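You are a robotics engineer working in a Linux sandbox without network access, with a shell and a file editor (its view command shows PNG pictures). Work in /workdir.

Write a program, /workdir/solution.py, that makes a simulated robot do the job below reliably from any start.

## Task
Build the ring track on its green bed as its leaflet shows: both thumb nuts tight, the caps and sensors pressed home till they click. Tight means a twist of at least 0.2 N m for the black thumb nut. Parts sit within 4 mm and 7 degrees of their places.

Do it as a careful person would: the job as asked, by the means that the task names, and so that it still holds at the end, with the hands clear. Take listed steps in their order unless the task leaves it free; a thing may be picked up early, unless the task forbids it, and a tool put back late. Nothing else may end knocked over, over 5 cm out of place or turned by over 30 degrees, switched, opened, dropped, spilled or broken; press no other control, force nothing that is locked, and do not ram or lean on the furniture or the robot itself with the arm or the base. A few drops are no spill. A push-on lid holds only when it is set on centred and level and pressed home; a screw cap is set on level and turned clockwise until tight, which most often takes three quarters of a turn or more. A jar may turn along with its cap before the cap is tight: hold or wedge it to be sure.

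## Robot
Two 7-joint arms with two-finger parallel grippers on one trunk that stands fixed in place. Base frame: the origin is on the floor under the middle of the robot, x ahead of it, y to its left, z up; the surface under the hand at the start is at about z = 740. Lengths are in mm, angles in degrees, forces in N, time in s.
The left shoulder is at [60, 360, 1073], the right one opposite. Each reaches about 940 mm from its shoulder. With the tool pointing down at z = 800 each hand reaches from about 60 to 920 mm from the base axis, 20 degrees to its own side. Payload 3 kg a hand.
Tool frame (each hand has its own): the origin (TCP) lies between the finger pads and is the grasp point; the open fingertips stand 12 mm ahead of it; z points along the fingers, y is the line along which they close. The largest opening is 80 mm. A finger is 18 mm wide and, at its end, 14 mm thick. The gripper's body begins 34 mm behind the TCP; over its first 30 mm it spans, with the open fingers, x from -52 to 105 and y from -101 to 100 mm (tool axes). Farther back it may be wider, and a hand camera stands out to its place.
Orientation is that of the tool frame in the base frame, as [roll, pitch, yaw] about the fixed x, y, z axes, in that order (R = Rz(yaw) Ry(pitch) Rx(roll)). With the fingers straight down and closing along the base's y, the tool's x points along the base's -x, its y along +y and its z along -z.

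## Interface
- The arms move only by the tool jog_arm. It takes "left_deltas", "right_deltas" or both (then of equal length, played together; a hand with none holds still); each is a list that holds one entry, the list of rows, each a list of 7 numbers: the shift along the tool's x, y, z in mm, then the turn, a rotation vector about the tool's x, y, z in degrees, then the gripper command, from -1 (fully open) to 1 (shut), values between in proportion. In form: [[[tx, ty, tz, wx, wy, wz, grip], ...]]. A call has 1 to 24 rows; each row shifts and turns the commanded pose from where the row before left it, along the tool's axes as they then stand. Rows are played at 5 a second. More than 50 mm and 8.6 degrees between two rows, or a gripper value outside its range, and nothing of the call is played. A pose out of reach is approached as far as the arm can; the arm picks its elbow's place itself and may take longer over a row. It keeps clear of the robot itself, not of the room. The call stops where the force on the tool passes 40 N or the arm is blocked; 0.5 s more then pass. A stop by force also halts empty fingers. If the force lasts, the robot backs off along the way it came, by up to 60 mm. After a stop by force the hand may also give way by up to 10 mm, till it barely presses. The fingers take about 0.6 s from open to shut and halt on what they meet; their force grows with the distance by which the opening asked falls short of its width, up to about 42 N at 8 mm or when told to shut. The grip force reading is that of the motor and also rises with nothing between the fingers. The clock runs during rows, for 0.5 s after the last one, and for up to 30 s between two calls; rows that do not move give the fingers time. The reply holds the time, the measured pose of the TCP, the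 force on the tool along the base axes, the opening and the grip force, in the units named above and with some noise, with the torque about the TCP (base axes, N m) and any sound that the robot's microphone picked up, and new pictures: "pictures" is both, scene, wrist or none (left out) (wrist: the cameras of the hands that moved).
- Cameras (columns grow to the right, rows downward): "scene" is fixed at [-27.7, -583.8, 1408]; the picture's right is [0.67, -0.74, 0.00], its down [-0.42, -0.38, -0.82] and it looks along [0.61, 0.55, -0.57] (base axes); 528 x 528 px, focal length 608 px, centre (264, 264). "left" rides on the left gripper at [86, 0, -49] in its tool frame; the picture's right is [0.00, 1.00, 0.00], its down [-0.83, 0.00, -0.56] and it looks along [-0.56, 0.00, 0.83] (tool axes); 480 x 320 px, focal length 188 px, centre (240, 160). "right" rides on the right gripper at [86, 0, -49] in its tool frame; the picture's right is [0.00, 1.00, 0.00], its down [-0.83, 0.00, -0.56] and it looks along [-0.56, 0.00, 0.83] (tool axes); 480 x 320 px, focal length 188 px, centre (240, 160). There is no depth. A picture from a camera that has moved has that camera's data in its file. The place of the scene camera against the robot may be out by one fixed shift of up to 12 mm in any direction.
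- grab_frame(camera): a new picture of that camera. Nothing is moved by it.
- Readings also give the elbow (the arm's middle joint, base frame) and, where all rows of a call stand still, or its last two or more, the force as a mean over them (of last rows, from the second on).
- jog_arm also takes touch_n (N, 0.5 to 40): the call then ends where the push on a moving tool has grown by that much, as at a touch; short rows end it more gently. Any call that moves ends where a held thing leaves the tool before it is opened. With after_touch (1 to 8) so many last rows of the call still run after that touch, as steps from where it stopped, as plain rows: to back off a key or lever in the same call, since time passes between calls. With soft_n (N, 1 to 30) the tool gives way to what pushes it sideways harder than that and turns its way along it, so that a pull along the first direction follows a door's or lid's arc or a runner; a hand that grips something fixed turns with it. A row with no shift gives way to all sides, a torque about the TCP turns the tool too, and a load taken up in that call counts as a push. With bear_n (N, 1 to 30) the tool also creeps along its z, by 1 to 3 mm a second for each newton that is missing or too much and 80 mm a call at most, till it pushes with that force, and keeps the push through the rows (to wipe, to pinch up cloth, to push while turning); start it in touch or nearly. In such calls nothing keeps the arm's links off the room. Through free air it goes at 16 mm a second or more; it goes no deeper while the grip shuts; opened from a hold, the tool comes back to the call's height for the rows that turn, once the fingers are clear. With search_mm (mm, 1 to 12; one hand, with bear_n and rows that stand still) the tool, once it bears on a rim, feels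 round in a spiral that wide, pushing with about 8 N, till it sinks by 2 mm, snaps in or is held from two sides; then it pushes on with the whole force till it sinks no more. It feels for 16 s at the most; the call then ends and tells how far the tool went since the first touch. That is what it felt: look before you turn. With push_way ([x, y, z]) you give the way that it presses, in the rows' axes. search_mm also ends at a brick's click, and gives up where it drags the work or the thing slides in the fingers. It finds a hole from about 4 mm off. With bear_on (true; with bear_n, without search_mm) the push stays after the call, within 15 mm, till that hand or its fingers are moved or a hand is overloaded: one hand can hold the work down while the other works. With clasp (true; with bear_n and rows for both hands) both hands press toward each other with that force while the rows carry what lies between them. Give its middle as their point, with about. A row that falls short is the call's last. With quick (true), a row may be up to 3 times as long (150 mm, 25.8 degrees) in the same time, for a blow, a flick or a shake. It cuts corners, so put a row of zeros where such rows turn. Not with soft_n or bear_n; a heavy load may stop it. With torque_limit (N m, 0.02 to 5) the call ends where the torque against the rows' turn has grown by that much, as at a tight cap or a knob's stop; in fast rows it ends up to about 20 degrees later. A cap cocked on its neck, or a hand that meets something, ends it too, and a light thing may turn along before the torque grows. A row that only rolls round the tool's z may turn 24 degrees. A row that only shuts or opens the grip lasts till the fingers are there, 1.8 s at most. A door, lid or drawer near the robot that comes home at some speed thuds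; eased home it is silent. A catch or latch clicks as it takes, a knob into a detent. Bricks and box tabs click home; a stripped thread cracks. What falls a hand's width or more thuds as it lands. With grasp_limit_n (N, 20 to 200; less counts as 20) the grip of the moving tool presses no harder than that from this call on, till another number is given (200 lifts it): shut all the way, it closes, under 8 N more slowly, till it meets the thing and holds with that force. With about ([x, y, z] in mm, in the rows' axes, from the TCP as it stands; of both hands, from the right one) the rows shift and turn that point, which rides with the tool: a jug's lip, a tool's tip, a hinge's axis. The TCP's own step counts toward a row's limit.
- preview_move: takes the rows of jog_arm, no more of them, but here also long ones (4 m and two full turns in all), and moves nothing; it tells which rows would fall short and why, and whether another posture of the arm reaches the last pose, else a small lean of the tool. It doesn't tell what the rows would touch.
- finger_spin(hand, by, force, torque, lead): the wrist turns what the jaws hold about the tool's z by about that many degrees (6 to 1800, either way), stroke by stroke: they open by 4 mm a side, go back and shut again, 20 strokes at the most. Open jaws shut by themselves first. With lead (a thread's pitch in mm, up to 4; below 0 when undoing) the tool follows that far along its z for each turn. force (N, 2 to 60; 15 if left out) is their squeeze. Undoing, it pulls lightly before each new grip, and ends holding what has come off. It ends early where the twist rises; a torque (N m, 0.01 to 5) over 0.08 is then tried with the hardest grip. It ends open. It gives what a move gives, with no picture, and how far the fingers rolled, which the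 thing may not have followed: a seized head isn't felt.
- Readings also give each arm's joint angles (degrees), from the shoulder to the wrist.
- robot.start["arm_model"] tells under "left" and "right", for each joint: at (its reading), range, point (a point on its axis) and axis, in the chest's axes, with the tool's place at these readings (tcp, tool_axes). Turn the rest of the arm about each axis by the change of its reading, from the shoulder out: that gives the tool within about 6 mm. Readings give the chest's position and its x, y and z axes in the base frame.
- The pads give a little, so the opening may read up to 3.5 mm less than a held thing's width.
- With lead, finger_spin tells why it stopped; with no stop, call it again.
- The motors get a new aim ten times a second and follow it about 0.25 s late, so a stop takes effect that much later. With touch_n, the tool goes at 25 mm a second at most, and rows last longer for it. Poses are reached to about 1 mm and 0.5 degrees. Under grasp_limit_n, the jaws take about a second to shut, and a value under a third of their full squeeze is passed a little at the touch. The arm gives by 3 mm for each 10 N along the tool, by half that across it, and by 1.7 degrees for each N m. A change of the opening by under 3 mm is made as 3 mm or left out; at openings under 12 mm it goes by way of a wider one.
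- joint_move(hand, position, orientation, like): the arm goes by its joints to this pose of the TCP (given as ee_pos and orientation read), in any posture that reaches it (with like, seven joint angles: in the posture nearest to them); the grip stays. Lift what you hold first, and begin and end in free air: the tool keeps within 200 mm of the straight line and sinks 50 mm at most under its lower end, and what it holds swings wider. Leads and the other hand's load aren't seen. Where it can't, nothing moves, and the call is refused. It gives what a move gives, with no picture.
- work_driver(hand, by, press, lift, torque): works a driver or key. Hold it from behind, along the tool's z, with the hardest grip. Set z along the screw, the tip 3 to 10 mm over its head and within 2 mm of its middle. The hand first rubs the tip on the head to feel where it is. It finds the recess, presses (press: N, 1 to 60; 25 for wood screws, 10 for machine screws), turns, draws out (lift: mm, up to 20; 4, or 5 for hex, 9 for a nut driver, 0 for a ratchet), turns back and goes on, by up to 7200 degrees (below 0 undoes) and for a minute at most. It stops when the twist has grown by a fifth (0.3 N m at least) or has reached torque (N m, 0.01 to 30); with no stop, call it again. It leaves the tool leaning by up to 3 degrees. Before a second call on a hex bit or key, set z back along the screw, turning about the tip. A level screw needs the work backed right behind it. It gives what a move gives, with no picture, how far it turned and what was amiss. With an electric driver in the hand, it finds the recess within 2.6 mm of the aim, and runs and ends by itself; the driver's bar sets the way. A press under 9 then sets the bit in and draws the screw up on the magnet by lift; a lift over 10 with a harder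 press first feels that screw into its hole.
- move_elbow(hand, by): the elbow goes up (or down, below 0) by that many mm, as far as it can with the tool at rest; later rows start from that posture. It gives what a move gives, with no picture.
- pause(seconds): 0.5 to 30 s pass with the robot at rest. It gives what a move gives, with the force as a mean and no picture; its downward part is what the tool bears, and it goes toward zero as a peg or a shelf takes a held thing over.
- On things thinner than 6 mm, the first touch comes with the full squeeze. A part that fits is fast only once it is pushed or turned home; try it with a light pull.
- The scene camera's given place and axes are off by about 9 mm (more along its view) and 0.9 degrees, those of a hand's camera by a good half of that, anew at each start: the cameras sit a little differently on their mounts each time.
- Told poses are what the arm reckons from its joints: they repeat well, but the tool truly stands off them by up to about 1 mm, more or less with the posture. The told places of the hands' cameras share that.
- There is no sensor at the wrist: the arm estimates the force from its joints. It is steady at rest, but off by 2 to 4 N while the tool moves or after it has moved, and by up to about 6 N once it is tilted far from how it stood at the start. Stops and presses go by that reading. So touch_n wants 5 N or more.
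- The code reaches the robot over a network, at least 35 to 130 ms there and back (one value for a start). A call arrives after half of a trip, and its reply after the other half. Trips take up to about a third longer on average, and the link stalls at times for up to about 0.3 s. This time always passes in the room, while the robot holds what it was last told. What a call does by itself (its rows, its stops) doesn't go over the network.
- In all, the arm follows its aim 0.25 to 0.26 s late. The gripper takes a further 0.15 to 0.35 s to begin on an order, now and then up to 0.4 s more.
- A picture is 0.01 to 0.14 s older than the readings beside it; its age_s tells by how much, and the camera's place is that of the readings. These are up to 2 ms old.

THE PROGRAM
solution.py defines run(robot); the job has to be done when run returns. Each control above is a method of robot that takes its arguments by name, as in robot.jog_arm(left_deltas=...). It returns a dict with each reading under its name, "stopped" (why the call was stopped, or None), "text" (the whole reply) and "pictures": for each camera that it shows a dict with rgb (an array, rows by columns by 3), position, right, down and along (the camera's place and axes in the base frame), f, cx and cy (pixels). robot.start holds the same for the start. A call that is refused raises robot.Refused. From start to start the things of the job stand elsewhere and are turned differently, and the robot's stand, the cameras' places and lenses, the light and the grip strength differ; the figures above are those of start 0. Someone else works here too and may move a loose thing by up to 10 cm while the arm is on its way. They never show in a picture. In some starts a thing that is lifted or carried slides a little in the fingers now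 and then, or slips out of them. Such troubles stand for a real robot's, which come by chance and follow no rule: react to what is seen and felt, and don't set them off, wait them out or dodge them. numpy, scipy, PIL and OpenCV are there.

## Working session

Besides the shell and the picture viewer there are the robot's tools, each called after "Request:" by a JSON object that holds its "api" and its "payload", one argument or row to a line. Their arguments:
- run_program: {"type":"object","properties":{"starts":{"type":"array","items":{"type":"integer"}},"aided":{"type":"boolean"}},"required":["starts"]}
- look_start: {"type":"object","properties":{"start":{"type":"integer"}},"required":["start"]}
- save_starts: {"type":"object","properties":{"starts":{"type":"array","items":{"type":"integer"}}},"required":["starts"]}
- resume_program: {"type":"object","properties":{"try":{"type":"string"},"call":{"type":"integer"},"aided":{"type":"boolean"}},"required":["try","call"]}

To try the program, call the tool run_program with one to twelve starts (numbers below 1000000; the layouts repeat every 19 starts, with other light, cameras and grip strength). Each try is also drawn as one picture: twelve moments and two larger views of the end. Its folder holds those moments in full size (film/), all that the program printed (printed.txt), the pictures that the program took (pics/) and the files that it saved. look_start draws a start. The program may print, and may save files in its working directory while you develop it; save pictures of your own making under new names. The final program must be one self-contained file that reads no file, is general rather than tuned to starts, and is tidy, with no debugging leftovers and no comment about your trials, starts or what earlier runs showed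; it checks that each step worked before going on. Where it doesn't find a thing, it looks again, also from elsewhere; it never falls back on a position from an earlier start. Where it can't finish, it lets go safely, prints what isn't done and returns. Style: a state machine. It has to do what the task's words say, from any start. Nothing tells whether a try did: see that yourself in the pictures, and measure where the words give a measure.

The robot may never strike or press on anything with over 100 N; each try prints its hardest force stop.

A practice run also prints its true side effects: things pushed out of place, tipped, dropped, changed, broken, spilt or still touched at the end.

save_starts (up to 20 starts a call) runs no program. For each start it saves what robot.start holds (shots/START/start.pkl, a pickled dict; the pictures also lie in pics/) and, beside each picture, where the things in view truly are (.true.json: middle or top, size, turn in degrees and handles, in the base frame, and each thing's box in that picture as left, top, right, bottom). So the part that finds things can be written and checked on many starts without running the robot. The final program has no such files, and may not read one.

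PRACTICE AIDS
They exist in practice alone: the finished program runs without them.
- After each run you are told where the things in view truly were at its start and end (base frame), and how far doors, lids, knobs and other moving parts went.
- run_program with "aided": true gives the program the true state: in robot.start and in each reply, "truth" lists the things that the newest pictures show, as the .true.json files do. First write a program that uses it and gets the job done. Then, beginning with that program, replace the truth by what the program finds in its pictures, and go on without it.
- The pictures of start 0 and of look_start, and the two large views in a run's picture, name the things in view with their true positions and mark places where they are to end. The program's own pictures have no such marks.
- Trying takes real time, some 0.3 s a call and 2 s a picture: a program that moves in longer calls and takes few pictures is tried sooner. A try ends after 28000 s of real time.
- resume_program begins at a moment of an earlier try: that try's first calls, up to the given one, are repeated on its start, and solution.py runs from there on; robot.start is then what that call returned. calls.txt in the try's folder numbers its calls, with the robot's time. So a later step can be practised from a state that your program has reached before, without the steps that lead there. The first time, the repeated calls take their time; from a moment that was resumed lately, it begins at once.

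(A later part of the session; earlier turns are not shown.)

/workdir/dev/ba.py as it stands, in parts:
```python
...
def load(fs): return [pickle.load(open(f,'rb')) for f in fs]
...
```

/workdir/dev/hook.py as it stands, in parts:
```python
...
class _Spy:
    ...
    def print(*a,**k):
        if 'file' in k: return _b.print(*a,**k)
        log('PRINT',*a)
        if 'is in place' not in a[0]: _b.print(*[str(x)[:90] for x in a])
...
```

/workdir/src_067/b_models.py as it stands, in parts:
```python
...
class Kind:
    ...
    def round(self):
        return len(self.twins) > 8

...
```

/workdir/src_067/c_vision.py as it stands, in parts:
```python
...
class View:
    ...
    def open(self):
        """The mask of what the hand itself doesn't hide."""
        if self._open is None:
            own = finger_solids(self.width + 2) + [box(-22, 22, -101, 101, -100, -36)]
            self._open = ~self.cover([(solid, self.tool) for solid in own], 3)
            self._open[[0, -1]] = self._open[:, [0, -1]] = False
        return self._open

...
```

Request:
{"api": "run_program", "payload": {
  "starts": [280,262,263,264,265,266,267,268,269]
}}

```text
start 280: the program ran to its end; ended at 1400 s after 574 calls; force stops 0; side effects: none; picture: runs/070_start280/film.png
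truly, at the start (base frame, mm): leaf spring middle [674.0, -186.0, 780.0], turned -90.0 degrees; leaf spring middle [722.0, -190.0, 780.0], turned -90.0 degrees; magnet coil middle [601.0, -317.0, 760.0], turned 91.0 degrees; balance weight middle [617.0, -11.0, 749.0], turned 140.0 degrees; balance weight middle [633.0, -131.0, 749.0], turned -119.0 degrees; track carrier middle [617.0, 88.0, 768.0], turned 38.0 degrees; ring chute middle [658.0, 241.0, 750.0], turned 2.0 degrees; cover rail middle [727.0, 307.0, 744.0], turned -1.0 degrees; end stop middle [806.0, -233.0, 747.0], turned 9.0 degrees; weight cap middle [819.0, 9.0, 746.0], turned -41.0 degrees; weight cap middle [704.0, -352.0, 746.0], turned 96.0 degrees; black thumb nut middle [775.0, -353.0, 749.0], turned 100.0 degrees; black thumb nut middle [794.0, -298.0, 749.0], turned 35.0 degrees; ring sensor middle [885.0, -98.0, 748.0], turned 40.0 degrees; ring sensor middle [840.0, 126.0, 748.0], turned -89.0 degrees; bending roller middle [609.0, -427.0, 747.0], turned -90.0 degrees
truly, at the end (base frame, mm): leaf spring middle [744.0, -63.0, 797.0], turned -90.0 degrees; leaf spring middle [744.0, 43.0, 797.0], turned -90.0 degrees; magnet coil middle [744.0, -10.0, 780.0], turned 180.0 degrees; balance weight middle [744.0, 84.0, 769.0], turned -133.0 degrees; balance weight middle [744.0, -104.0, 769.0], turned -168.0 degrees; track carrier middle [745.0, -18.0, 843.0], turned -90.0 degrees; ring chute middle [745.0, -21.0, 854.0], turned -90.0 degrees; cover rail middle [745.0, -11.0, 858.0], turned -90.0 degrees; end stop middle [745.0, -117.0, 860.0], turned -90.0 degrees; weight cap middle [744.0, 84.0, 786.0], turned -8.0 degrees; weight cap middle [744.0, -104.0, 786.0], turned 153.0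 degrees; black thumb nut middle [754.0, 18.0, 871.0], turned 126.0 degrees; black thumb nut middle [755.0, -54.0, 871.0], turned 24.0 degrees; ring sensor middle [737.0, 67.0, 871.0], turned -143.0 degrees; ring sensor middle [737.0, -90.0, 871.0], turned -17.0 degrees; ring track leaflet middle [1006.0, -10.0, 873.0], turned -90.0 degrees
The coil is in place.
The left spring is in place.
The right spring is in place.
The left weight is in place.
The right weight is in place.
The left cap is in place.
The right cap is in place.
The carrier is in place.
The chute is in place.
The rail is in place.
The left nut is in place.
The right nut is in place.
The stop is in place.
The left sensor is in place.
The right sensor is in place.
The ring track is built.

start 262: the program ran to its end; ended at 1136 s after 457 calls; force stops 0; side effects: none; picture: runs/070_start262/film.png
truly, at the start (base frame, mm): leaf spring middle [574.0, -186.0, 780.0], turned -90.0 degrees; leaf spring middle [622.0, -190.0, 780.0], turned -90.0 degrees; magnet coil middle [562.0, 8.0, 760.0], turned -167.0 degrees; balance weight middle [681.0, -290.0, 749.0], turned 84.0 degrees; balance weight middle [580.0, -257.0, 749.0], turned 117.0 degrees; track carrier middle [667.0, 156.0, 768.0], turned -164.0 degrees; ring chute middle [644.0, 233.0, 750.0], turned 0.0 degrees; cover rail middle [636.0, 300.0, 744.0], turned 4.0 degrees; end stop middle [502.0, -52.0, 747.0], turned 82.0 degrees; weight cap middle [518.0, -200.0, 746.0], turned -165.0 degrees; weight cap middle [534.0, -367.0, 746.0], turned 170.0 degrees; black thumb nut middle [559.0, -71.0, 749.0], turned -114.0 degrees; black thumb nut middle [740.0, -116.0, 749.0], turned 132.0 degrees; ring sensor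 middle [628.0, -368.0, 748.0], turned 10.0 degrees; ring sensor middle [503.0, -2.0, 748.0], turned 146.0 degrees; bending roller middle [509.0, -427.0, 747.0], turned -90.0 degrees
truly, at the end (base frame, mm): leaf spring middle [644.0, -63.0, 797.0], turned -90.0 degrees; leaf spring middle [644.0, 43.0, 797.0], turned -90.0 degrees; magnet coil middle [644.0, -10.0, 780.0], turned -91.0 degrees; balance weight middle [644.0, 84.0, 769.0], turned 131.0 degrees; balance weight middle [644.0, -104.0, 769.0], turned -5.0 degrees; track carrier middle [645.0, -18.0, 843.0], turned -90.0 degrees; ring chute middle [644.0, -21.0, 854.0], turned -90.0 degrees; cover rail middle [644.0, -12.0, 858.0], turned -90.0 degrees; end stop middle [645.0, -118.0, 860.0], turned 91.0 degrees; weight cap middle [644.0, 84.0, 786.0], turned -120.0 degrees; weight cap middle [644.0, -104.0, 786.0], turned -130.0 degrees; black thumb nut middle [655.0, 18.0, 871.0], turned -117.0 degrees; black thumb nut middle [655.0, -54.0, 871.0], turned 20.0 degrees; ring sensor middle [636.0, 67.0, 871.0], turned 149.0 degrees; ring sensor middle [636.0, -90.0, 871.0], turned -61.0 degrees; ring track leaflet middle [906.0, -10.0, 873.0], turned -90.0 degrees
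The coil is in place.
The left spring is in place.
The right spring is in place.
The left weight is in place.
The right weight is in place.
The left cap is in place.
The right cap is in place.
The carrier is in place.
The chute is in place.
The rail is in place.
The left nut is in place.
The right nut is in place.
The stop is in place.
The left sensor is in place.
The right sensor is in place.
The ring track is built.

start 263: the program ran to its end; ended at 1192 s after 467 calls; force stops 0; side effects: none; picture: runs/070_start263/film.png
truly, at the start (base frame, mm): leaf spring middle [524.0, -136.0, 780.0], turned -90.0 degrees; leaf spring middle [572.0, -140.0, 780.0], turned -90.0 degrees; magnet coil middle [612.0, -225.0, 760.0], turned 172.0 degrees; balance weight middle [805.0, -279.0, 749.0], turned 119.0 degrees; balance weight middle [420.0, 9.0, 749.0], turned 7.0 degrees; track carrier middle [440.0, 160.0, 768.0], turned 107.0 degrees; ring chute middle [569.0, 294.0, 750.0], turned 0.0 degrees; cover rail middle [611.0, 360.0, 744.0], turned 4.0 degrees; end stop middle [748.0, -244.0, 747.0], turned 9.0 degrees; weight cap middle [492.0, 14.0, 746.0], turned 36.0 degrees; weight cap middle [764.0, -195.0, 746.0], turned 97.0 degrees; black thumb nut middle [553.0, -279.0, 749.0], turned 114.0 degrees; black thumb nut middle [512.0, 67.0, 749.0], turned 164.0 degrees; ring sensor middle [716.0, -115.0, 748.0], turned 62.0 degrees; ring sensor middle [400.0, -279.0, 748.0], turned -107.0 degrees; roller cap middle [529.0, -367.0, 746.0], turned -90.0 degrees
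truly, at the end (base frame, mm): leaf spring middle [594.0, -13.0, 797.0], turned -90.0 degrees; leaf spring middle [594.0, 93.0, 797.0], turned -90.0 degrees; magnet coil middle [594.0, 40.0, 780.0], turned -90.0 degrees; balance weight middle [594.0, -54.0, 769.0], turned -95.0 degrees; balance weight middle [594.0, 134.0, 769.0], turned 35.0 degrees; track carrier middle [594.0, 32.0, 843.0], turned -90.0 degrees; ring chute middle [595.0, 29.0, 854.0], turned -90.0 degrees; cover rail middle [595.0, 39.0, 858.0], turned -90.0 degrees; end stop middle [594.0, -68.0, 860.0], turned 90.0 degrees; weight cap middle [594.0, 134.0, 786.0], turned 66.0 degrees; weight cap middle [594.0, -54.0, 786.0], turned 129.0 degrees; black thumb nut middle [604.0, 68.0, 871.0], turned 134.0 degrees; black thumb nut middle [605.0, -4.0, 871.0], turned -173.0 degrees; ring sensor middle [586.0, -40.0, 871.0], turned -64.0 degrees; ring sensor middle [587.0, 117.0, 871.0], turned -135.0 degrees; ring track leaflet middle [847.0, 57.0, 873.0], turned -90.0 degrees
The coil is in place.
The left spring is in place.
The right spring is in place.
The left weight is in place.
The right weight is in place.
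The left cap is in place.
The right cap is in place.
The carrier is in place.
The chute is in place.
The rail is in place.
The left nut is in place.
The right nut is in place.
The stop is in place.
The left sensor is in place.
The right sensor is in place.
The ring track is built.

start 264: the program ran to its end; ended at 1921 s after 763 calls; force stops 0; side effects: none; picture: runs/070_start264/film.png
truly, at the start (base frame, mm): leaf spring middle [574.0, -186.0, 780.0], turned -90.0 degrees; leaf spring middle [622.0, -190.0, 780.0], turned -90.0 degrees; magnet coil middle [488.0, -20.0, 760.0], turned -137.0 degrees; balance weight middle [746.0, -59.0, 749.0], turned 112.0 degrees; balance weight middle [754.0, -179.0, 749.0], turned 0.0 degrees; track carrier middle [635.0, 152.0, 768.0], turned -15.0 degrees; ring chute middle [665.0, 237.0, 750.0], turned -4.0 degrees; cover rail middle [634.0, 311.0, 744.0], turned 2.0 degrees; end stop middle [782.0, -422.0, 747.0], turned -86.0 degrees; weight cap middle [470.0, -236.0, 746.0], turned 146.0 degrees; weight cap middle [527.0, -156.0, 746.0], turned 164.0 degrees; black thumb nut middle [751.0, 70.0, 749.0], turned 161.0 degrees; black thumb nut middle [513.0, -290.0, 749.0], turned -144.0 degrees; ring sensor middle [606.0, -327.0, 748.0], turned 115.0 degrees; ring sensor middle [629.0, -288.0, 748.0], turned -117.0 degrees; bending roller middle [509.0, -427.0, 747.0], turned -90.0 degrees
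truly, at the end (base frame, mm): leaf spring middle [644.0, -63.0, 797.0], turned 90.0 degrees; leaf spring middle [644.0, 43.0, 797.0], turned -90.0 degrees; magnet coil middle [644.0, -10.0, 780.0], turned -90.0 degrees; balance weight middle [644.0, -104.0, 769.0], turned -113.0 degrees; balance weight middle [644.0, 84.0, 769.0], turned 120.0 degrees; track carrier middle [644.0, -18.0, 843.0], turned -90.0 degrees; ring chute middle [645.0, -20.0, 854.0], turned -89.0 degrees; cover rail middle [642.0, 60.0, 858.0], turned -87.0 degrees; end stop middle [645.0, -117.0, 860.0], turned -89.0 degrees; weight cap middle [644.0, -104.0, 786.0], turned -153.0 degrees; weight cap middle [644.0, 84.0, 786.0], turned -137.0 degrees; black thumb nut middle [654.0, -54.0, 871.0], turned -154.0 degrees; black thumb nut middle [654.0, 18.0, 871.0], turned -131.0 degrees; ring sensor middle [606.0, -327.0, 748.0], turned 115.0 degrees; ring sensor middle [483.0, -110.0, 748.0], turned -90.0 degrees; ring track leaflet middle [906.0, -10.0, 873.0], turned -90.0 degrees
The coil is in place.
The left spring is in place.
carry: the right arm was stopped: stopped in row 6 (right hand): the held thing left the tool; the commanded pose is now the measured one
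The right spring is in place.
The left weight is in place.
The right weight is in place.
The left cap is in place.
The right cap is in place.
The carrier is in place.
The chute is in place.
The rail is in place.
The left nut is in place.
The right nut is in place.
The stop is in place.
Giving up: too many tries to fit the left sensor
Not done: left sensor, right sensor

start 265: the program ran to its end; ended at 1302 s after 520 calls; force stops 0; side effects: none; picture: runs/070_start265/film.png
truly, at the start (base frame, mm): leaf spring middle [474.0, -186.0, 780.0], turned -90.0 degrees; leaf spring middle [522.0, -190.0, 780.0], turned -90.0 degrees; magnet coil middle [400.0, -233.0, 760.0], turned 7.0 degrees; balance weight middle [434.0, -19.0, 749.0], turned -131.0 degrees; balance weight middle [584.0, -233.0, 749.0], turned 54.0 degrees; track carrier middle [414.0, 71.0, 768.0], turned 168.0 degrees; ring chute middle [453.0, 185.0, 750.0], turned -2.0 degrees; cover rail middle [525.0, 304.0, 744.0], turned 5.0 degrees; end stop middle [665.0, -339.0, 747.0], turned -87.0 degrees; weight cap middle [382.0, -2.0, 746.0], turned -77.0 degrees; weight cap middle [477.0, -382.0, 746.0], turned 99.0 degrees; black thumb nut middle [458.0, -231.0, 749.0], turned -104.0 degrees; black thumb nut middle [522.0, -351.0, 749.0], turned 34.0 degrees; ring sensor middle [574.0, 122.0, 748.0], turned 98.0 degrees; ring sensor middle [412.0, -325.0, 748.0], turned -18.0 degrees; roller cap middle [479.0, -417.0, 746.0], turned -90.0 degrees
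truly, at the end (base frame, mm): leaf spring middle [544.0, -63.0, 797.0], turned -90.0 degrees; leaf spring middle [544.0, 43.0, 797.0], turned -90.0 degrees; magnet coil middle [544.0, -10.0, 780.0], turned 90.0 degrees; balance weight middle [544.0, -104.0, 769.0], turned -161.0 degrees; balance weight middle [544.0, 84.0, 769.0], turned 23.0 degrees; track carrier middle [545.0, -18.0, 843.0], turned -90.0 degrees; ring chute middle [545.0, -20.0, 854.0], turned -90.0 degrees; cover rail middle [545.0, -11.0, 858.0], turned -90.0 degrees; end stop middle [544.0, -117.0, 860.0], turned -90.0 degrees; weight cap middle [544.0, 84.0, 786.0], turned -46.0 degrees; weight cap middle [544.0, -104.0, 786.0], turned 84.0 degrees; black thumb nut middle [554.0, 18.0, 871.0], turned -4.0 degrees; black thumb nut middle [555.0, -54.0, 871.0], turned 37.0 degrees; ring sensor middle [536.0, -90.0, 871.0], turned -64.0 degrees; ring sensor middle [537.0, 67.0, 871.0], turned 59.0 degrees; ring track leaflet middle [806.0, -10.0, 873.0], turned -90.0 degrees
The coil is in place.
The left spring is in place.
The right spring is in place.
The left weight is in place.
The right weight is in place.
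The left cap is in place.
The right cap is in place.
The carrier is in place.
The chute is in place.
The rail is in place.
The left nut is in place.
The right nut is in place.
The stop is in place.
The left sensor is in place.
The right sensor is in place.
The ring track is built.

start 266: the program ran to its end; ended at 1322 s after 533 calls; force stops 0; side effects: none; picture: runs/070_start266/film.png
truly, at the start (base frame, mm): leaf spring middle [524.0, -186.0, 780.0], turned -90.0 degrees; leaf spring middle [572.0, -190.0, 780.0], turned -90.0 degrees; magnet coil middle [689.0, -99.0, 760.0], turned 20.0 degrees; balance weight middle [433.0, -54.0, 749.0], turned -80.0 degrees; balance weight middle [570.0, -248.0, 749.0], turned -41.0 degrees; track carrier middle [707.0, 65.0, 768.0], turned -91.0 degrees; ring chute middle [643.0, 246.0, 750.0], turned -2.0 degrees; cover rail middle [464.0, 234.0, 744.0], turned -72.0 degrees; end stop middle [500.0, -336.0, 747.0], turned -7.0 degrees; weight cap middle [648.0, -326.0, 746.0], turned 102.0 degrees; weight cap middle [696.0, -298.0, 746.0], turned -16.0 degrees; black thumb nut middle [491.0, -278.0, 749.0], turned 117.0 degrees; black thumb nut middle [571.0, -384.0, 749.0], turned -147.0 degrees; ring sensor middle [703.0, -363.0, 748.0], turned -128.0 degrees; ring sensor middle [658.0, 39.0, 748.0], turned -63.0 degrees; ring track leaflet middle [859.0, -13.0, 873.0], turned -91.0 degrees
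truly, at the end (base frame, mm): leaf spring middle [594.0, -63.0, 797.0], turned -90.0 degrees; leaf spring middle [594.0, 43.0, 797.0], turned -90.0 degrees; magnet coil middle [594.0, -10.0, 780.0], turned 90.0 degrees; balance weight middle [594.0, 84.0, 769.0], turned -51.0 degrees; balance weight middle [594.0, -104.0, 769.0], turned -169.0 degrees; track carrier middle [594.0, -18.0, 843.0], turned -90.0 degrees; ring chute middle [594.0, -20.0, 854.0], turned -90.0 degrees; cover rail middle [595.0, -11.0, 858.0], turned -90.0 degrees; end stop middle [594.0, -118.0, 860.0], turned 90.0 degrees; weight cap middle [594.0, 84.0, 786.0], turned 147.0 degrees; weight cap middle [594.0, -104.0, 786.0], turned 40.0 degrees; black thumb nut middle [605.0, -54.0, 871.0], turned 79.0 degrees; black thumb nut middle [604.0, 18.0, 871.0], turned -135.0 degrees; ring sensor middle [587.0, -90.0, 871.0], turned -89.0 degrees; ring sensor middle [586.0, 67.0, 871.0], turned 50.0 degrees; ring track leaflet middle [859.0, -13.0, 873.0], turned -91.0 degrees
The coil is in place.
The left spring is in place.
The right spring is in place.
The left weight is in place.
The right weight is in place.
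The left cap is in place.
The right cap is in place.
The carrier is in place.
The chute is in place.
The rail is in place.
The left nut is in place.
The right nut is in place.
The stop is in place.
The left sensor is in place.
The right sensor is in place.
The ring track is built.

start 267: the program ran to its end; ended at 1301 s after 523 calls; force stops 0; side effects: none; picture: runs/070_start267/film.png
truly, at the start (base frame, mm): leaf spring middle [474.0, -86.0, 780.0], turned -90.0 degrees; leaf spring middle [522.0, -90.0, 780.0], turned -90.0 degrees; magnet coil middle [389.0, -122.0, 760.0], turned -140.0 degrees; balance weight middle [391.0, 33.0, 749.0], turned 88.0 degrees; balance weight middle [486.0, 94.0, 749.0], turned -127.0 degrees; track carrier middle [565.0, 230.0, 768.0], turned 170.0 degrees; ring chute middle [574.0, 332.0, 750.0], turned 2.0 degrees; cover rail middle [484.0, 398.0, 744.0], turned -179.0 degrees; end stop middle [585.0, -160.0, 747.0], turned 21.0 degrees; weight cap middle [520.0, -51.0, 746.0], turned -16.0 degrees; weight cap middle [487.0, -186.0, 746.0], turned -126.0 degrees; black thumb nut middle [466.0, -19.0, 749.0], turned 86.0 degrees; black thumb nut middle [638.0, 14.0, 749.0], turned 49.0 degrees; ring sensor middle [592.0, -269.0, 748.0], turned -109.0 degrees; ring sensor middle [500.0, 195.0, 748.0], turned 176.0 degrees; wire former middle [584.0, -376.0, 751.0], turned -90.0 degrees
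truly, at the end (base frame, mm): leaf spring middle [544.0, 37.0, 797.0], turned -90.0 degrees; leaf spring middle [544.0, 143.0, 797.0], turned -90.0 degrees; magnet coil middle [544.0, 90.0, 780.0], turned -90.0 degrees; balance weight middle [544.0, -4.0, 769.0], turned 72.0 degrees; balance weight middle [544.0, 184.0, 769.0], turned 132.0 degrees; track carrier middle [544.0, 82.0, 843.0], turned -90.0 degrees; ring chute middle [545.0, 80.0, 854.0], turned -90.0 degrees; cover rail middle [545.0, 89.0, 858.0], turned -90.0 degrees; end stop middle [545.0, -17.0, 860.0], turned 89.0 degrees; weight cap middle [544.0, -4.0, 786.0], turned -33.0 degrees; weight cap middle [544.0, 184.0, 786.0], turned -137.0 degrees; black thumb nut middle [555.0, 46.0, 871.0], turned 77.0 degrees; black thumb nut middle [554.0, 118.0, 871.0], turned -154.0 degrees; ring sensor middle [537.0, 11.0, 871.0], turned -75.0 degrees; ring sensor middle [537.0, 168.0, 871.0], turned -80.0 degrees; ring track leaflet middle [806.0, 90.0, 873.0], turned -90.0 degrees
The coil is in place.
The left spring is in place.
The right spring is in place.
The left weight is in place.
The right weight is in place.
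The left cap is in place.
The right cap is in place.
lift: the right arm was stopped: stopped in row 4 (right hand): the held thing left the tool; the commanded pose is now the measured one
The carrier is in place.
The chute is in place.
The rail is in place.
The left nut is in place.
The right nut is in place.
The stop is in place.
The left sensor is in place.
The right sensor is in place.
The ring track is built.

start 268: the program ran to its end; ended at 1199 s after 465 calls; force stops 0; side effects: none; picture: runs/070_start268/film.png
truly, at the start (base frame, mm): leaf spring middle [424.0, -36.0, 780.0], turned -90.0 degrees; leaf spring middle [472.0, -40.0, 780.0], turned -90.0 degrees; magnet coil middle [591.0, 55.0, 760.0], turned 154.0 degrees; balance weight middle [468.0, -103.0, 749.0], turned -162.0 degrees; balance weight middle [351.0, -117.0, 749.0], turned -76.0 degrees; track carrier middle [588.0, 296.0, 768.0], turned -61.0 degrees; ring chute middle [370.0, 118.0, 750.0], turned -123.0 degrees; cover rail middle [414.0, 350.0, 744.0], turned -157.0 degrees; end stop middle [573.0, -127.0, 747.0], turned -47.0 degrees; weight cap middle [552.0, -210.0, 746.0], turned -27.0 degrees; weight cap middle [417.0, -118.0, 746.0], turned 87.0 degrees; black thumb nut middle [701.0, -196.0, 749.0], turned 11.0 degrees; black thumb nut middle [429.0, -182.0, 749.0], turned -172.0 degrees; ring sensor middle [301.0, -168.0, 748.0], turned 49.0 degrees; ring sensor middle [375.0, -216.0, 748.0], turned 27.0 degrees; ring track leaflet middle [756.0, 140.0, 873.0], turned -90.0 degrees
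truly, at the end (base frame, mm): leaf spring middle [494.0, 87.0, 797.0], turned -90.0 degrees; leaf spring middle [494.0, 193.0, 797.0], turned -90.0 degrees; magnet coil middle [494.0, 140.0, 780.0], turned -90.0 degrees; balance weight middle [494.0, 46.0, 769.0], turned 178.0 degrees; balance weight middle [494.0, 234.0, 769.0], turned 23.0 degrees; track carrier middle [494.0, 132.0, 843.0], turned -90.0 degrees; ring chute middle [494.0, 130.0, 854.0], turned -90.0 degrees; cover rail middle [494.0, 139.0, 858.0], turned -90.0 degrees; end stop middle [494.0, 33.0, 860.0], turned -90.0 degrees; weight cap middle [494.0, 46.0, 786.0], turned 37.0 degrees; weight cap middle [494.0, 234.0, 786.0], turned 72.0 degrees; black thumb nut middle [504.0, 96.0, 871.0], turned 34.0 degrees; black thumb nut middle [504.0, 168.0, 871.0], turned -148.0 degrees; ring sensor middle [486.0, 60.0, 871.0], turned 60.0 degrees; ring sensor middle [487.0, 217.0, 871.0], turned 59.0 degrees; thrust washer middle [359.0, -414.0, 744.0], turned -90.0 degrees
The coil is in place.
The left spring is in place.
The right spring is in place.
The left weight is in place.
The right weight is in place.
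The left cap is in place.
The right cap is in place.
The carrier is in place.
The chute is in place.
The rail is in place.
The left nut is in place.
The right nut is in place.
The stop is in place.
The left sensor is in place.
The right sensor is in place.
The ring track is built.

start 269: the program ran to its end; ended at 1249 s after 512 calls; force stops 0; side effects: none; picture: runs/070_start269/film.png
truly, at the start (base frame, mm): leaf spring middle [574.0, -36.0, 780.0], turned -90.0 degrees; leaf spring middle [622.0, -40.0, 780.0], turned -90.0 degrees; magnet coil middle [759.0, -169.0, 760.0], turned 155.0 degrees; balance weight middle [726.0, 111.0, 749.0], turned -153.0 degrees; balance weight middle [480.0, 33.0, 749.0], turned -176.0 degrees; track carrier middle [565.0, 293.0, 768.0], turned 1.0 degrees; ring chute middle [680.0, 387.0, 750.0], turned 1.0 degrees; cover rail middle [660.0, 464.0, 744.0], turned -3.0 degrees; end stop middle [575.0, -187.0, 747.0], turned -60.0 degrees; weight cap middle [537.0, 188.0, 746.0], turned 162.0 degrees; weight cap middle [516.0, -28.0, 746.0], turned -109.0 degrees; black thumb nut middle [758.0, 8.0, 749.0], turned -160.0 degrees; black thumb nut middle [633.0, -112.0, 749.0], turned -27.0 degrees; ring sensor middle [742.0, 201.0, 748.0], turned -71.0 degrees; ring sensor middle [699.0, -215.0, 748.0], turned 44.0 degrees; roller cap middle [579.0, -267.0, 746.0], turned -90.0 degrees
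truly, at the end (base frame, mm): leaf spring middle [644.0, 87.0, 797.0], turned -90.0 degrees; leaf spring middle [644.0, 193.0, 797.0], turned -90.0 degrees; magnet coil middle [644.0, 140.0, 780.0], turned -180.0 degrees; balance weight middle [644.0, 46.0, 769.0], turned -168.0 degrees; balance weight middle [644.0, 234.0, 769.0], turned -85.0 degrees; track carrier middle [644.0, 132.0, 843.0], turned -90.0 degrees; ring chute middle [644.0, 129.0, 854.0], turned -90.0 degrees; cover rail middle [645.0, 139.0, 858.0], turned -90.0 degrees; end stop middle [643.0, 32.0, 860.0], turned -91.0 degrees; weight cap middle [644.0, 234.0, 786.0], turned 115.0 degrees; weight cap middle [644.0, 46.0, 786.0], turned -48.0 degrees; black thumb nut middle [654.0, 96.0, 871.0], turned 2.0 degrees; black thumb nut middle [654.0, 168.0, 871.0], turned -4.0 degrees; ring sensor middle [636.0, 60.0, 871.0], turned -107.0 degrees; ring sensor middle [637.0, 217.0, 871.0], turned 166.0 degrees; ring track leaflet middle [906.0, 140.0, 873.0], turned -90.0 degrees
The coil is in place.
The left spring is in place.
The right spring is in place.
The left weight is in place.
The right weight is in place.
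The left cap is in place.
The right cap is in place.
The carrier is in place.
The chute is in place.
The rail is in place.
The left nut is in place.
The right nut is in place.
The stop is in place.
The left sensor is in place.
The right sensor is in place.
The ring track is built.
```

```bash
cd /workdir && python - <<'E'
import json,glob
fs=sorted(glob.glob('/workdir/runs/070_start264/pics/*.json'))
for f in fs[88:150]:
    j=json.load(open(f)); print(f.split('/')[-1][:-5],j['position'],[round(a,2) for a in j['along']])
E
cat sheet.py; sed -n 30,182p src/b_models.py
```

```text
297_right [386.3, -258.9, 834.2] [0.54, 0.14, -0.83]
302_right [385.7, -257.7, 838.8] [0.54, 0.13, -0.83]
304_right [621.3, -187.4, 872.8] [0.14, 0.54, -0.83]
306_right [621.1, -187.9, 859.3] [0.15, 0.55, -0.83]
312_right [620.8, -188.1, 880.9] [0.15, 0.54, -0.83]
315_right [621.3, -187.6, 906.1] [0.15, 0.54, -0.83]
322_left [536.4, 176.4, 889.9] [0.55, -0.14, -0.82]
324_left [536.6, 177.3, 846.4] [0.54, -0.15, -0.83]
328_left [536.7, 176.5, 850.7] [0.54, -0.14, -0.83]
330_left [642.3, 74.3, 926.9] [0.0, -0.56, -0.83]
332_left [643.1, 76.7, 914.3] [-0.0, -0.56, -0.83]
335_left [644.0, 81.1, 891.2] [-0.01, -0.56, -0.83]
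338_left [643.9, 72.9, 930.6] [-0.01, -0.56, -0.83]
341_left [643.9, 72.9, 954.9] [-0.01, -0.56, -0.83]
346_left [578.0, 242.8, 876.9] [0.56, -0.05, -0.83]
348_left [578.1, 243.1, 832.8] [0.56, -0.04, -0.83]
352_left [577.7, 243.2, 838.2] [0.56, -0.04, -0.83]
356_left [643.9, 65.3, 953.7] [-0.0, -0.56, -0.83]
358_left [643.3, 66.0, 941.3] [-0.0, -0.56, -0.83]
360_left [643.5, 67.1, 906.9] [-0.0, -0.56, -0.83]
363_left [643.4, 67.2, 946.5] [-0.0, -0.56, -0.83]
366_left [643.7, 67.1, 971.6] [-0.0, -0.56, -0.83]
372_left [486.9, 304.6, 877.4] [0.56, 0.02, -0.83]
375_left [486.1, 305.4, 833.1] [0.56, 0.02, -0.83]
379_left [486.4, 305.5, 837.6] [0.56, 0.02, -0.83]
382_left [641.1, 134.3, 954.0] [0.01, -0.56, -0.83]
384_left [641.4, 134.4, 941.3] [0.01, -0.56, -0.83]
389_left [641.9, 143.0, 931.0] [0.01, -0.57, -0.82]
391_left [641.4, 142.4, 950.2] [-0.0, -0.56, -0.83]
392_left [641.4, 142.4, 950.2] [-0.0, -0.56, -0.83]
394_left [642.1, 133.9, 955.5] [0.0, -0.54, -0.84]
396_left [642.2, 133.2, 942.6] [0.0, -0.54, -0.84]
400_left [639.2, 135.4, 921.0] [0.01, -0.51, -0.86]
403_left [639.0, 135.6, 960.6] [0.01, -0.51, -0.86]
406_left [638.9, 135.7, 985.9] [0.01, -0.51, -0.86]
413_right [429.2, -312.2, 880.0] [0.54, 0.15, -0.83]
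415_right [429.0, -314.8, 834.8] [0.54, 0.16, -0.83]
419_right [428.3, -310.2, 839.3] [0.55, 0.12, -0.83]
421_right [570.6, -5.2, 955.6] [0.55, 0.14, -0.82]
423_right [570.2, -4.4, 942.4] [0.55, 0.14, -0.82]
425_right [571.0, -5.7, 934.9] [0.54, 0.15, -0.83]
435_right [594.3, -46.2, 967.6] [0.38, 0.41, -0.83]
438_right [594.7, -46.0, 992.9] [0.38, 0.41, -0.83]
445_left [677.1, 113.7, 878.8] [0.48, -0.29, -0.83]
447_left [678.6, 115.9, 838.6] [0.46, -0.29, -0.84]
451_left [643.5, 129.3, 969.6] [0.56, 0.0, -0.83]
453_left [643.4, 9.6, 969.7] [0.57, 0.0, -0.82]
456_left [673.9, 69.5, 969.8] [0.56, -0.0, -0.83]
461_left [675.9, 113.0, 879.0] [0.48, -0.29, -0.83]
463_left [678.1, 115.4, 837.8] [0.47, -0.29, -0.84]
467_left [643.5, 130.4, 969.6] [0.56, -0.0, -0.83]
469_left [643.5, 10.4, 970.4] [0.56, -0.0, -0.83]
471_left [673.9, 70.0, 970.1] [0.56, -0.0, -0.83]
476_left [675.6, 112.7, 878.9] [0.49, -0.28, -0.83]
478_left [679.0, 116.4, 837.2] [0.46, -0.3, -0.84]
482_left [675.9, 115.1, 835.4] [0.49, -0.3, -0.82]
485_left [568.6, -32.2, 951.5] [0.56, -0.15, -0.81]
487_left [569.2, -31.9, 938.7] [0.55, -0.15, -0.82]
489_left [570.1, -32.5, 931.0] [0.56, -0.15, -0.82]
497_left [698.8, 17.7, 969.6] [-0.31, -0.48, -0.82]
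500_left [698.7, 17.9, 994.6] [-0.31, -0.48, -0.82]
506_right [776.1, -337.7, 879.0] [0.04, -0.57, -0.82]
import pickle,numpy as np,cv2,json
for g in range(0,19,6):
    ims=[]
    for s in range(g,g+6):
        if s<19:
            d=pickle.load(open(f'shots/{s}/start.pkl','rb'))
            im=d['pictures']['scene']['rgb'][:,:,::-1].copy()
            cv2.putText(im,str(s),(10,30),0,1,(0,0,255),2)
            print(s,d['pictures']['scene']['position'],d['pictures']['scene']['f'],d['pictures']['left']['f'],d['pictures']['right']['f'],im.shape,d['pictures']['left']['rgb'].shape,d['left_ee_pos'],d['right_ee_pos'],d['chest position'])
        else: im=np.zeros((528,528,3),np.uint8)
        ims.append(cv2.resize(im,(528,528)))
    cv2.imwrite(f'v/sheet{g}.png',np.vstack([np.hstack(ims[:3]),np.hstack(ims[3:])]))
SPRING = Shape([Solid(block(1.4, 27, 0, 1).low, block(3, 30, 0, 2.5).high, "yellow"),
                block(3, 30, 2.5, 65.5, "yellow"),
                Solid(block(3, 30, 0, 65.5).high, block(1.4, 27, 0, 68).high, "yellow")])
WEIGHT = Shape([rod(29.2, 0, 18, "brass"), hole(circle(9), 18),
                hole(circle(9), 0).moved(turn(x=180))])
CAP = Shape([rod(17.6, 0, 9, "dark"), rod(17.6, 9, 12.6, "dark", taper=0.84),
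             hole(circle(8), 0).moved(turn(x=180))])
CARRIER = Shape([block(139.4, 41.4, 18.3, 27.3, "red"), socket(-53, 18.3, -17.3),
                 socket(53, 18.3, -17.3), box(-17.6, 3.6, -12.5, 12.5, 4.5, 18.3, "dark"),
                 rod(8, 27.3, 54.5, "steel", -36, 10), rod(8, 27.3, 54.5, "steel", 36, 10)])


def through(outline, height):
    """The two mouths of a hole through a plate."""
    mirrored = (np.array(outline) * [1, -1])[::-1]
    return [hole(outline, height), hole(mirrored, 0).moved(turn(x=180))]


CHUTE = Shape([block(220, 44, 0, 9.6, "grey"), rod(6, 9.6, 20, "steel", 97.5, -12),
               rod(6, 9.6, 20, "steel", 97.5, 12)]
              + through(circle(8.2, -38, 10), 9.6) + through(circle(8.2, 34, 10), 9.6))
RAIL = Shape([block(184.4, 40, 0, 9, "blue", 3)]
             + through(circle(8.2, -28.5, 10), 9) + through(circle(8.2, 43.5, 10), 9)
             + through(circle(11.6, -78.5, -8), 9) + through(circle(11.6, 78.5, -8), 9)
             + through(rectangle(-59.5, 59.5, -12.7, -9), 9))
NUT = Shape([rod(15, 0, 8, "dark"), rod(25.4, 8, 17.5, "dark")] + through(circle(8), 17.5))
STOP = Shape([block(22, 42, 0, 13.8, "white", 2)]
             + through(circle(6, 0, -12), 13.8) + through(circle(6, 0, 12), 13.8))
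SENSOR = Shape([rod(11.8, 0, 8, "steel"), rod(16, 8, 28, "orange"), rod(7.7, 28, 33, "dark")])
ROLLER = Shape([rod(23.5, 0, 14, "dark"), hole(circle(10), 14)])
TAPE = Shape([block(19, 640, -2, -1, "yellow")])
LEAFLET = Shape([Solid(box(-210, 210, 0, 190, 0, 1).low, box(-210, 210, 132, 140, 0, 265).high, None)])

# The bench that the bed is bolted to: its free top, and the pillar, the back board and the
# neighbouring workplace that stand round it.
BENCH_LOW, BENCH_HIGH = (-356, -213), (490, 300)
SURROUNDS = Shape([box(-600, -375, -20, 500, -50, 700), box(-400, 800, 362, 450, 0, 700),
                   box(520, 800, 125, 400, 0, 280), box(570, 800, -225, 125, 0, 70)])


@dataclass(eq=False)
class Kind:
    """A kind of part.

    twins are the moves that leave it as it is, and ways_up the turns with which it can lie, from
    the usual one to the farthest from that. A pinch is a place for the TCP, closing along y, with
    its width and cost; handles are pinches that will do only to move the part aside."""
    name: str
    shape: Shape
    paint: str
    twins: list
    ways_up: list
    pinches: list = ()
    handles: list = ()

    @property
    def long(self):
        return self.shape.radius > 60

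    @property
    def plate(self):
        return np.ptp(self.shape.corners[:, 0]) < 6

    @property
    def round(self):
        return len(self.twins) > 8

    def tilt_between(self, a, b):
        """By how much it has to be tipped to get from one pose to the other."""
        return min(angle_between((a @ twin)[2, :3], b[2, :3]) for twin in self.twins)

    def lying(self, spot, way_up):
        """Its pose when it lies that way up, with its middle over the spot."""
        corners = carry(way_up, self.shape.corners)
        x, y, _ = carry(way_up, self.shape.middle)
        return spot @ shift(-x, -y, -corners[:, 2].min()) @ way_up


@dataclass(eq=False)
class Thing:
    """A thing on the bench. One that has strayed may lie any way up, or askew on something."""
    kind: Kind
    pose: np.ndarray
    strayed: bool = False

    @property
    def middle(self):
        return carry(self.pose, self.kind.shape.middle)

    @property
    def corners(self):
        return carry(self.pose, self.kind.shape.corners)

    @property
    def flat(self):
        return self.kind.plate and abs(self.pose[2, 0]) > 0.985

    @property
    def face_down(self):
        """Whether it is a long part that only two hands can turn the right way up."""
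        return self.kind.long and self.pose[2, 2] < -0.85


def bodies_of(things):
    return [(solid, thing.pose) for thing in things for solid in thing.kind.shape.bodies]


def spins(step, height=None):
    """Turns about z; with a height, also those of a part that high when it is turned over."""
    twins = [turn(z=angle) for angle in range(0, 360, step)]
    return twins + ([shift(z=height) @ turn(x=180) @ twin for twin in twins] if height else [])


def pinches_at(distances, height, width):
    """Pinches across a long part, at these distances to either side of its middle."""
    return [(shift(x, 0, height), width, 6 * (x / 100) ** 2 + abs(x) / 50)
            for x in sorted({side * distance for distance in distances for side in (-1, 1)})]


def fixture(name, shape, paint=None):
    return Kind(name, shape, paint, [UPRIGHT], [UPRIGHT])


UPRIGHT, OVER, ON_SIDE, ON_EDGE = turn(), turn(x=180), turn(y=90), turn(x=90)
KINDS = {kind.name: kind for kind in [
    Kind("coil", COIL, "copper", spins(90, 40), [UPRIGHT, ON_SIDE], [(shift(z=37), 38, 0)]),
    Kind("spring", SPRING, "yellow", spins(180, 68), [ON_SIDE, ON_EDGE, UPRIGHT],
         [(shift(z=59) @ turn(z=90), 3, 0), (shift(z=57), 30, 6), (shift(z=47), 30, 8)],
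         [(shift(z=34), 30, 0), (shift(z=34) @ turn(z=90), 3, 0), (shift(z=34) @ turn(x=90), 68, 3)]),
    Kind("weight", WEIGHT, "brass", spins(15, 18), [UPRIGHT, ON_SIDE], [(shift(z=16), 29, 0)],
         [(shift(z=9) @ turn(x=90), 18, 3)]),
    Kind("cap", CAP, "dark", spins(15), [UPRIGHT, ON_SIDE, OVER], [(shift(z=5), 17.5, 0)],
         [(shift(z=6.3) @ turn(x=90), 12.6, 3)]),
    Kind("carrier", CARRIER, "red", [UPRIGHT], [UPRIGHT, ON_EDGE, turn(x=-90), turn(x=134)],
         pinches_at(range(0, 60, 14), 27, 42),
         [(shift(x, 10, 44) @ turn(z=90), 8, 5) for x in (-36, 36)]),
    Kind("chute", CHUTE, "grey", [UPRIGHT], [UPRIGHT, turn(y=-2.8) @ OVER],
         pinches_at(range(0, 61, 15), 5, 44), pinches_at((75, 88, 100), 5, 44)),
    Kind("rail", RAIL, "blue", [UPRIGHT], [UPRIGHT, OVER],
         pinches_at(range(0, 61, 15), 5, 40), pinches_at((72, 83), 5, 40)),
    Kind("nut", NUT, "dark", spins(15), [UPRIGHT, turn(y=57), ON_SIDE, OVER],
         [(shift(z=14), 25.5, 0)], [(shift(z=8.7) @ turn(x=90), 17.5, 3)]),
    Kind("stop", STOP, "white", spins(180, 13.8), [UPRIGHT, ON_SIDE, ON_EDGE],
         [(shift(z=6.9), 42, 0), (shift(z=6.9) @ turn(z=90), 22, 0.5)],
         [(shift(z=6.9) @ turn(x=90), 13.8, 3)]),
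    Kind("sensor", SENSOR, "orange", spins(15), [ON_SIDE, UPRIGHT, OVER],
         [(shift(z=24), 15.6, 1), (shift(z=18), 15.6, 0)],
         [(shift(z=16.5) @ turn(x=90), 33, 3), (shift(z=10), 15.6, 0)]),
    Kind("roller", ROLLER, "dark", spins(15), [UPRIGHT]),
    fixture("bed", BED, "green"), fixture("rack", RACK, "wood"), fixture("leaflet", LEAFLET),
    fixture("tape", TAPE), fixture("surrounds", SURROUNDS)]}
```

View /workdir/runs/070_start264/film.png

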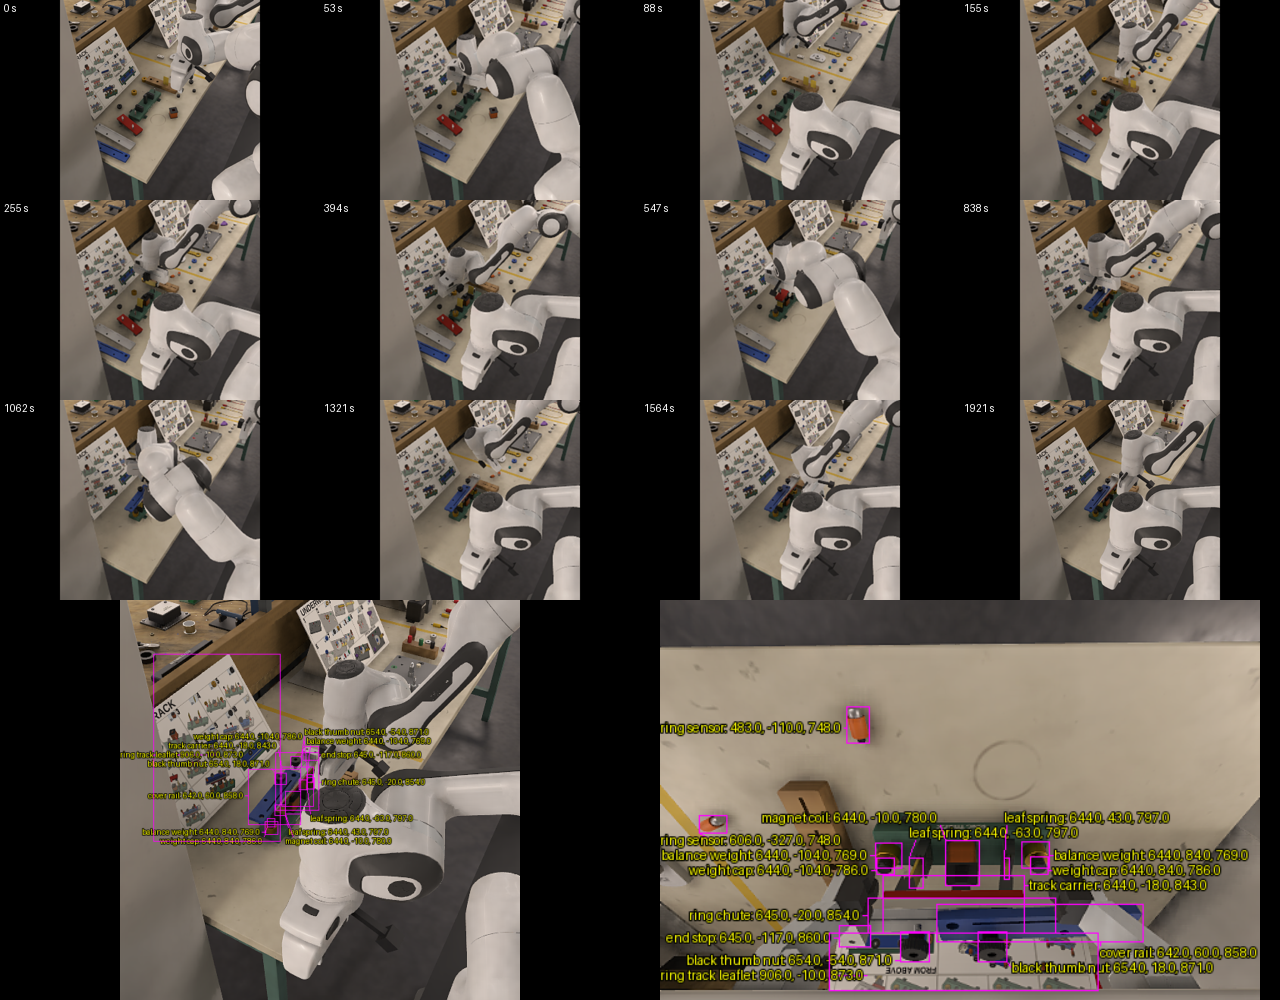

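```bash
cd /workdir && python - <<'E'
import cv2,glob,numpy as np
ns=[375,379,382,384,389,391,394,396,400,403,406,421]
ims=[]
for n in ns:
    f=glob.glob(f'runs/070_start264/pics/{n}_*.png')[0]; im=cv2.imread(f); im=(255*(im/255.)**.75).astype(np.uint8)[::-1,::-1].copy(); cv2.putText(im,str(n),(4,16),0,.6,(0,0,255),2); ims.append(im)
cv2.imwrite('v/r264.png',np.vstack([np.hstack(ims[i:i+3]) for i in range(0,12,3)]))
E
sed -n '335,372p' runs/070_start264/calls.txt | tr '\n' ';'
```

```text
335 624.7 s jog_arm;336 625.6 s jog_arm;337 627.3 s jog_arm;338 628.1 s jog_arm;339 631.6 s jog_arm;340 634.2 s jog_arm;341 644.6 s jog_arm;342 645.5 s jog_arm;343 647.2 s jog_arm;344 648.0 s jog_arm;345 649.4 s jog_arm;346 650.9 s jog_arm;347 651.7 s jog_arm;348 653.4 s jog_arm;349 654.2 s jog_arm;350 657.4 s jog_arm;351 660.0 s jog_arm;352 669.5 s jog_arm;353 670.3 s jog_arm;354 672.0 s jog_arm;355 673.6 s jog_arm;356 674.5 s jog_arm;357 675.9 s jog_arm;358 677.4 s jog_arm;359 678.2 s jog_arm;360 682.8 s jog_arm;361 682.9 s preview_move;362 683.1 s preview_move;363 687.7 s jog_arm;364 688.7 s jog_arm;365 689.5 s jog_arm;366 691.2 s jog_arm;367 692.1 s jog_arm;368 695.4 s jog_arm;369 697.0 s jog_arm;370 698.4 s jog_arm;371 699.3 s jog_arm;372 704.3 s jog_arm;
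```

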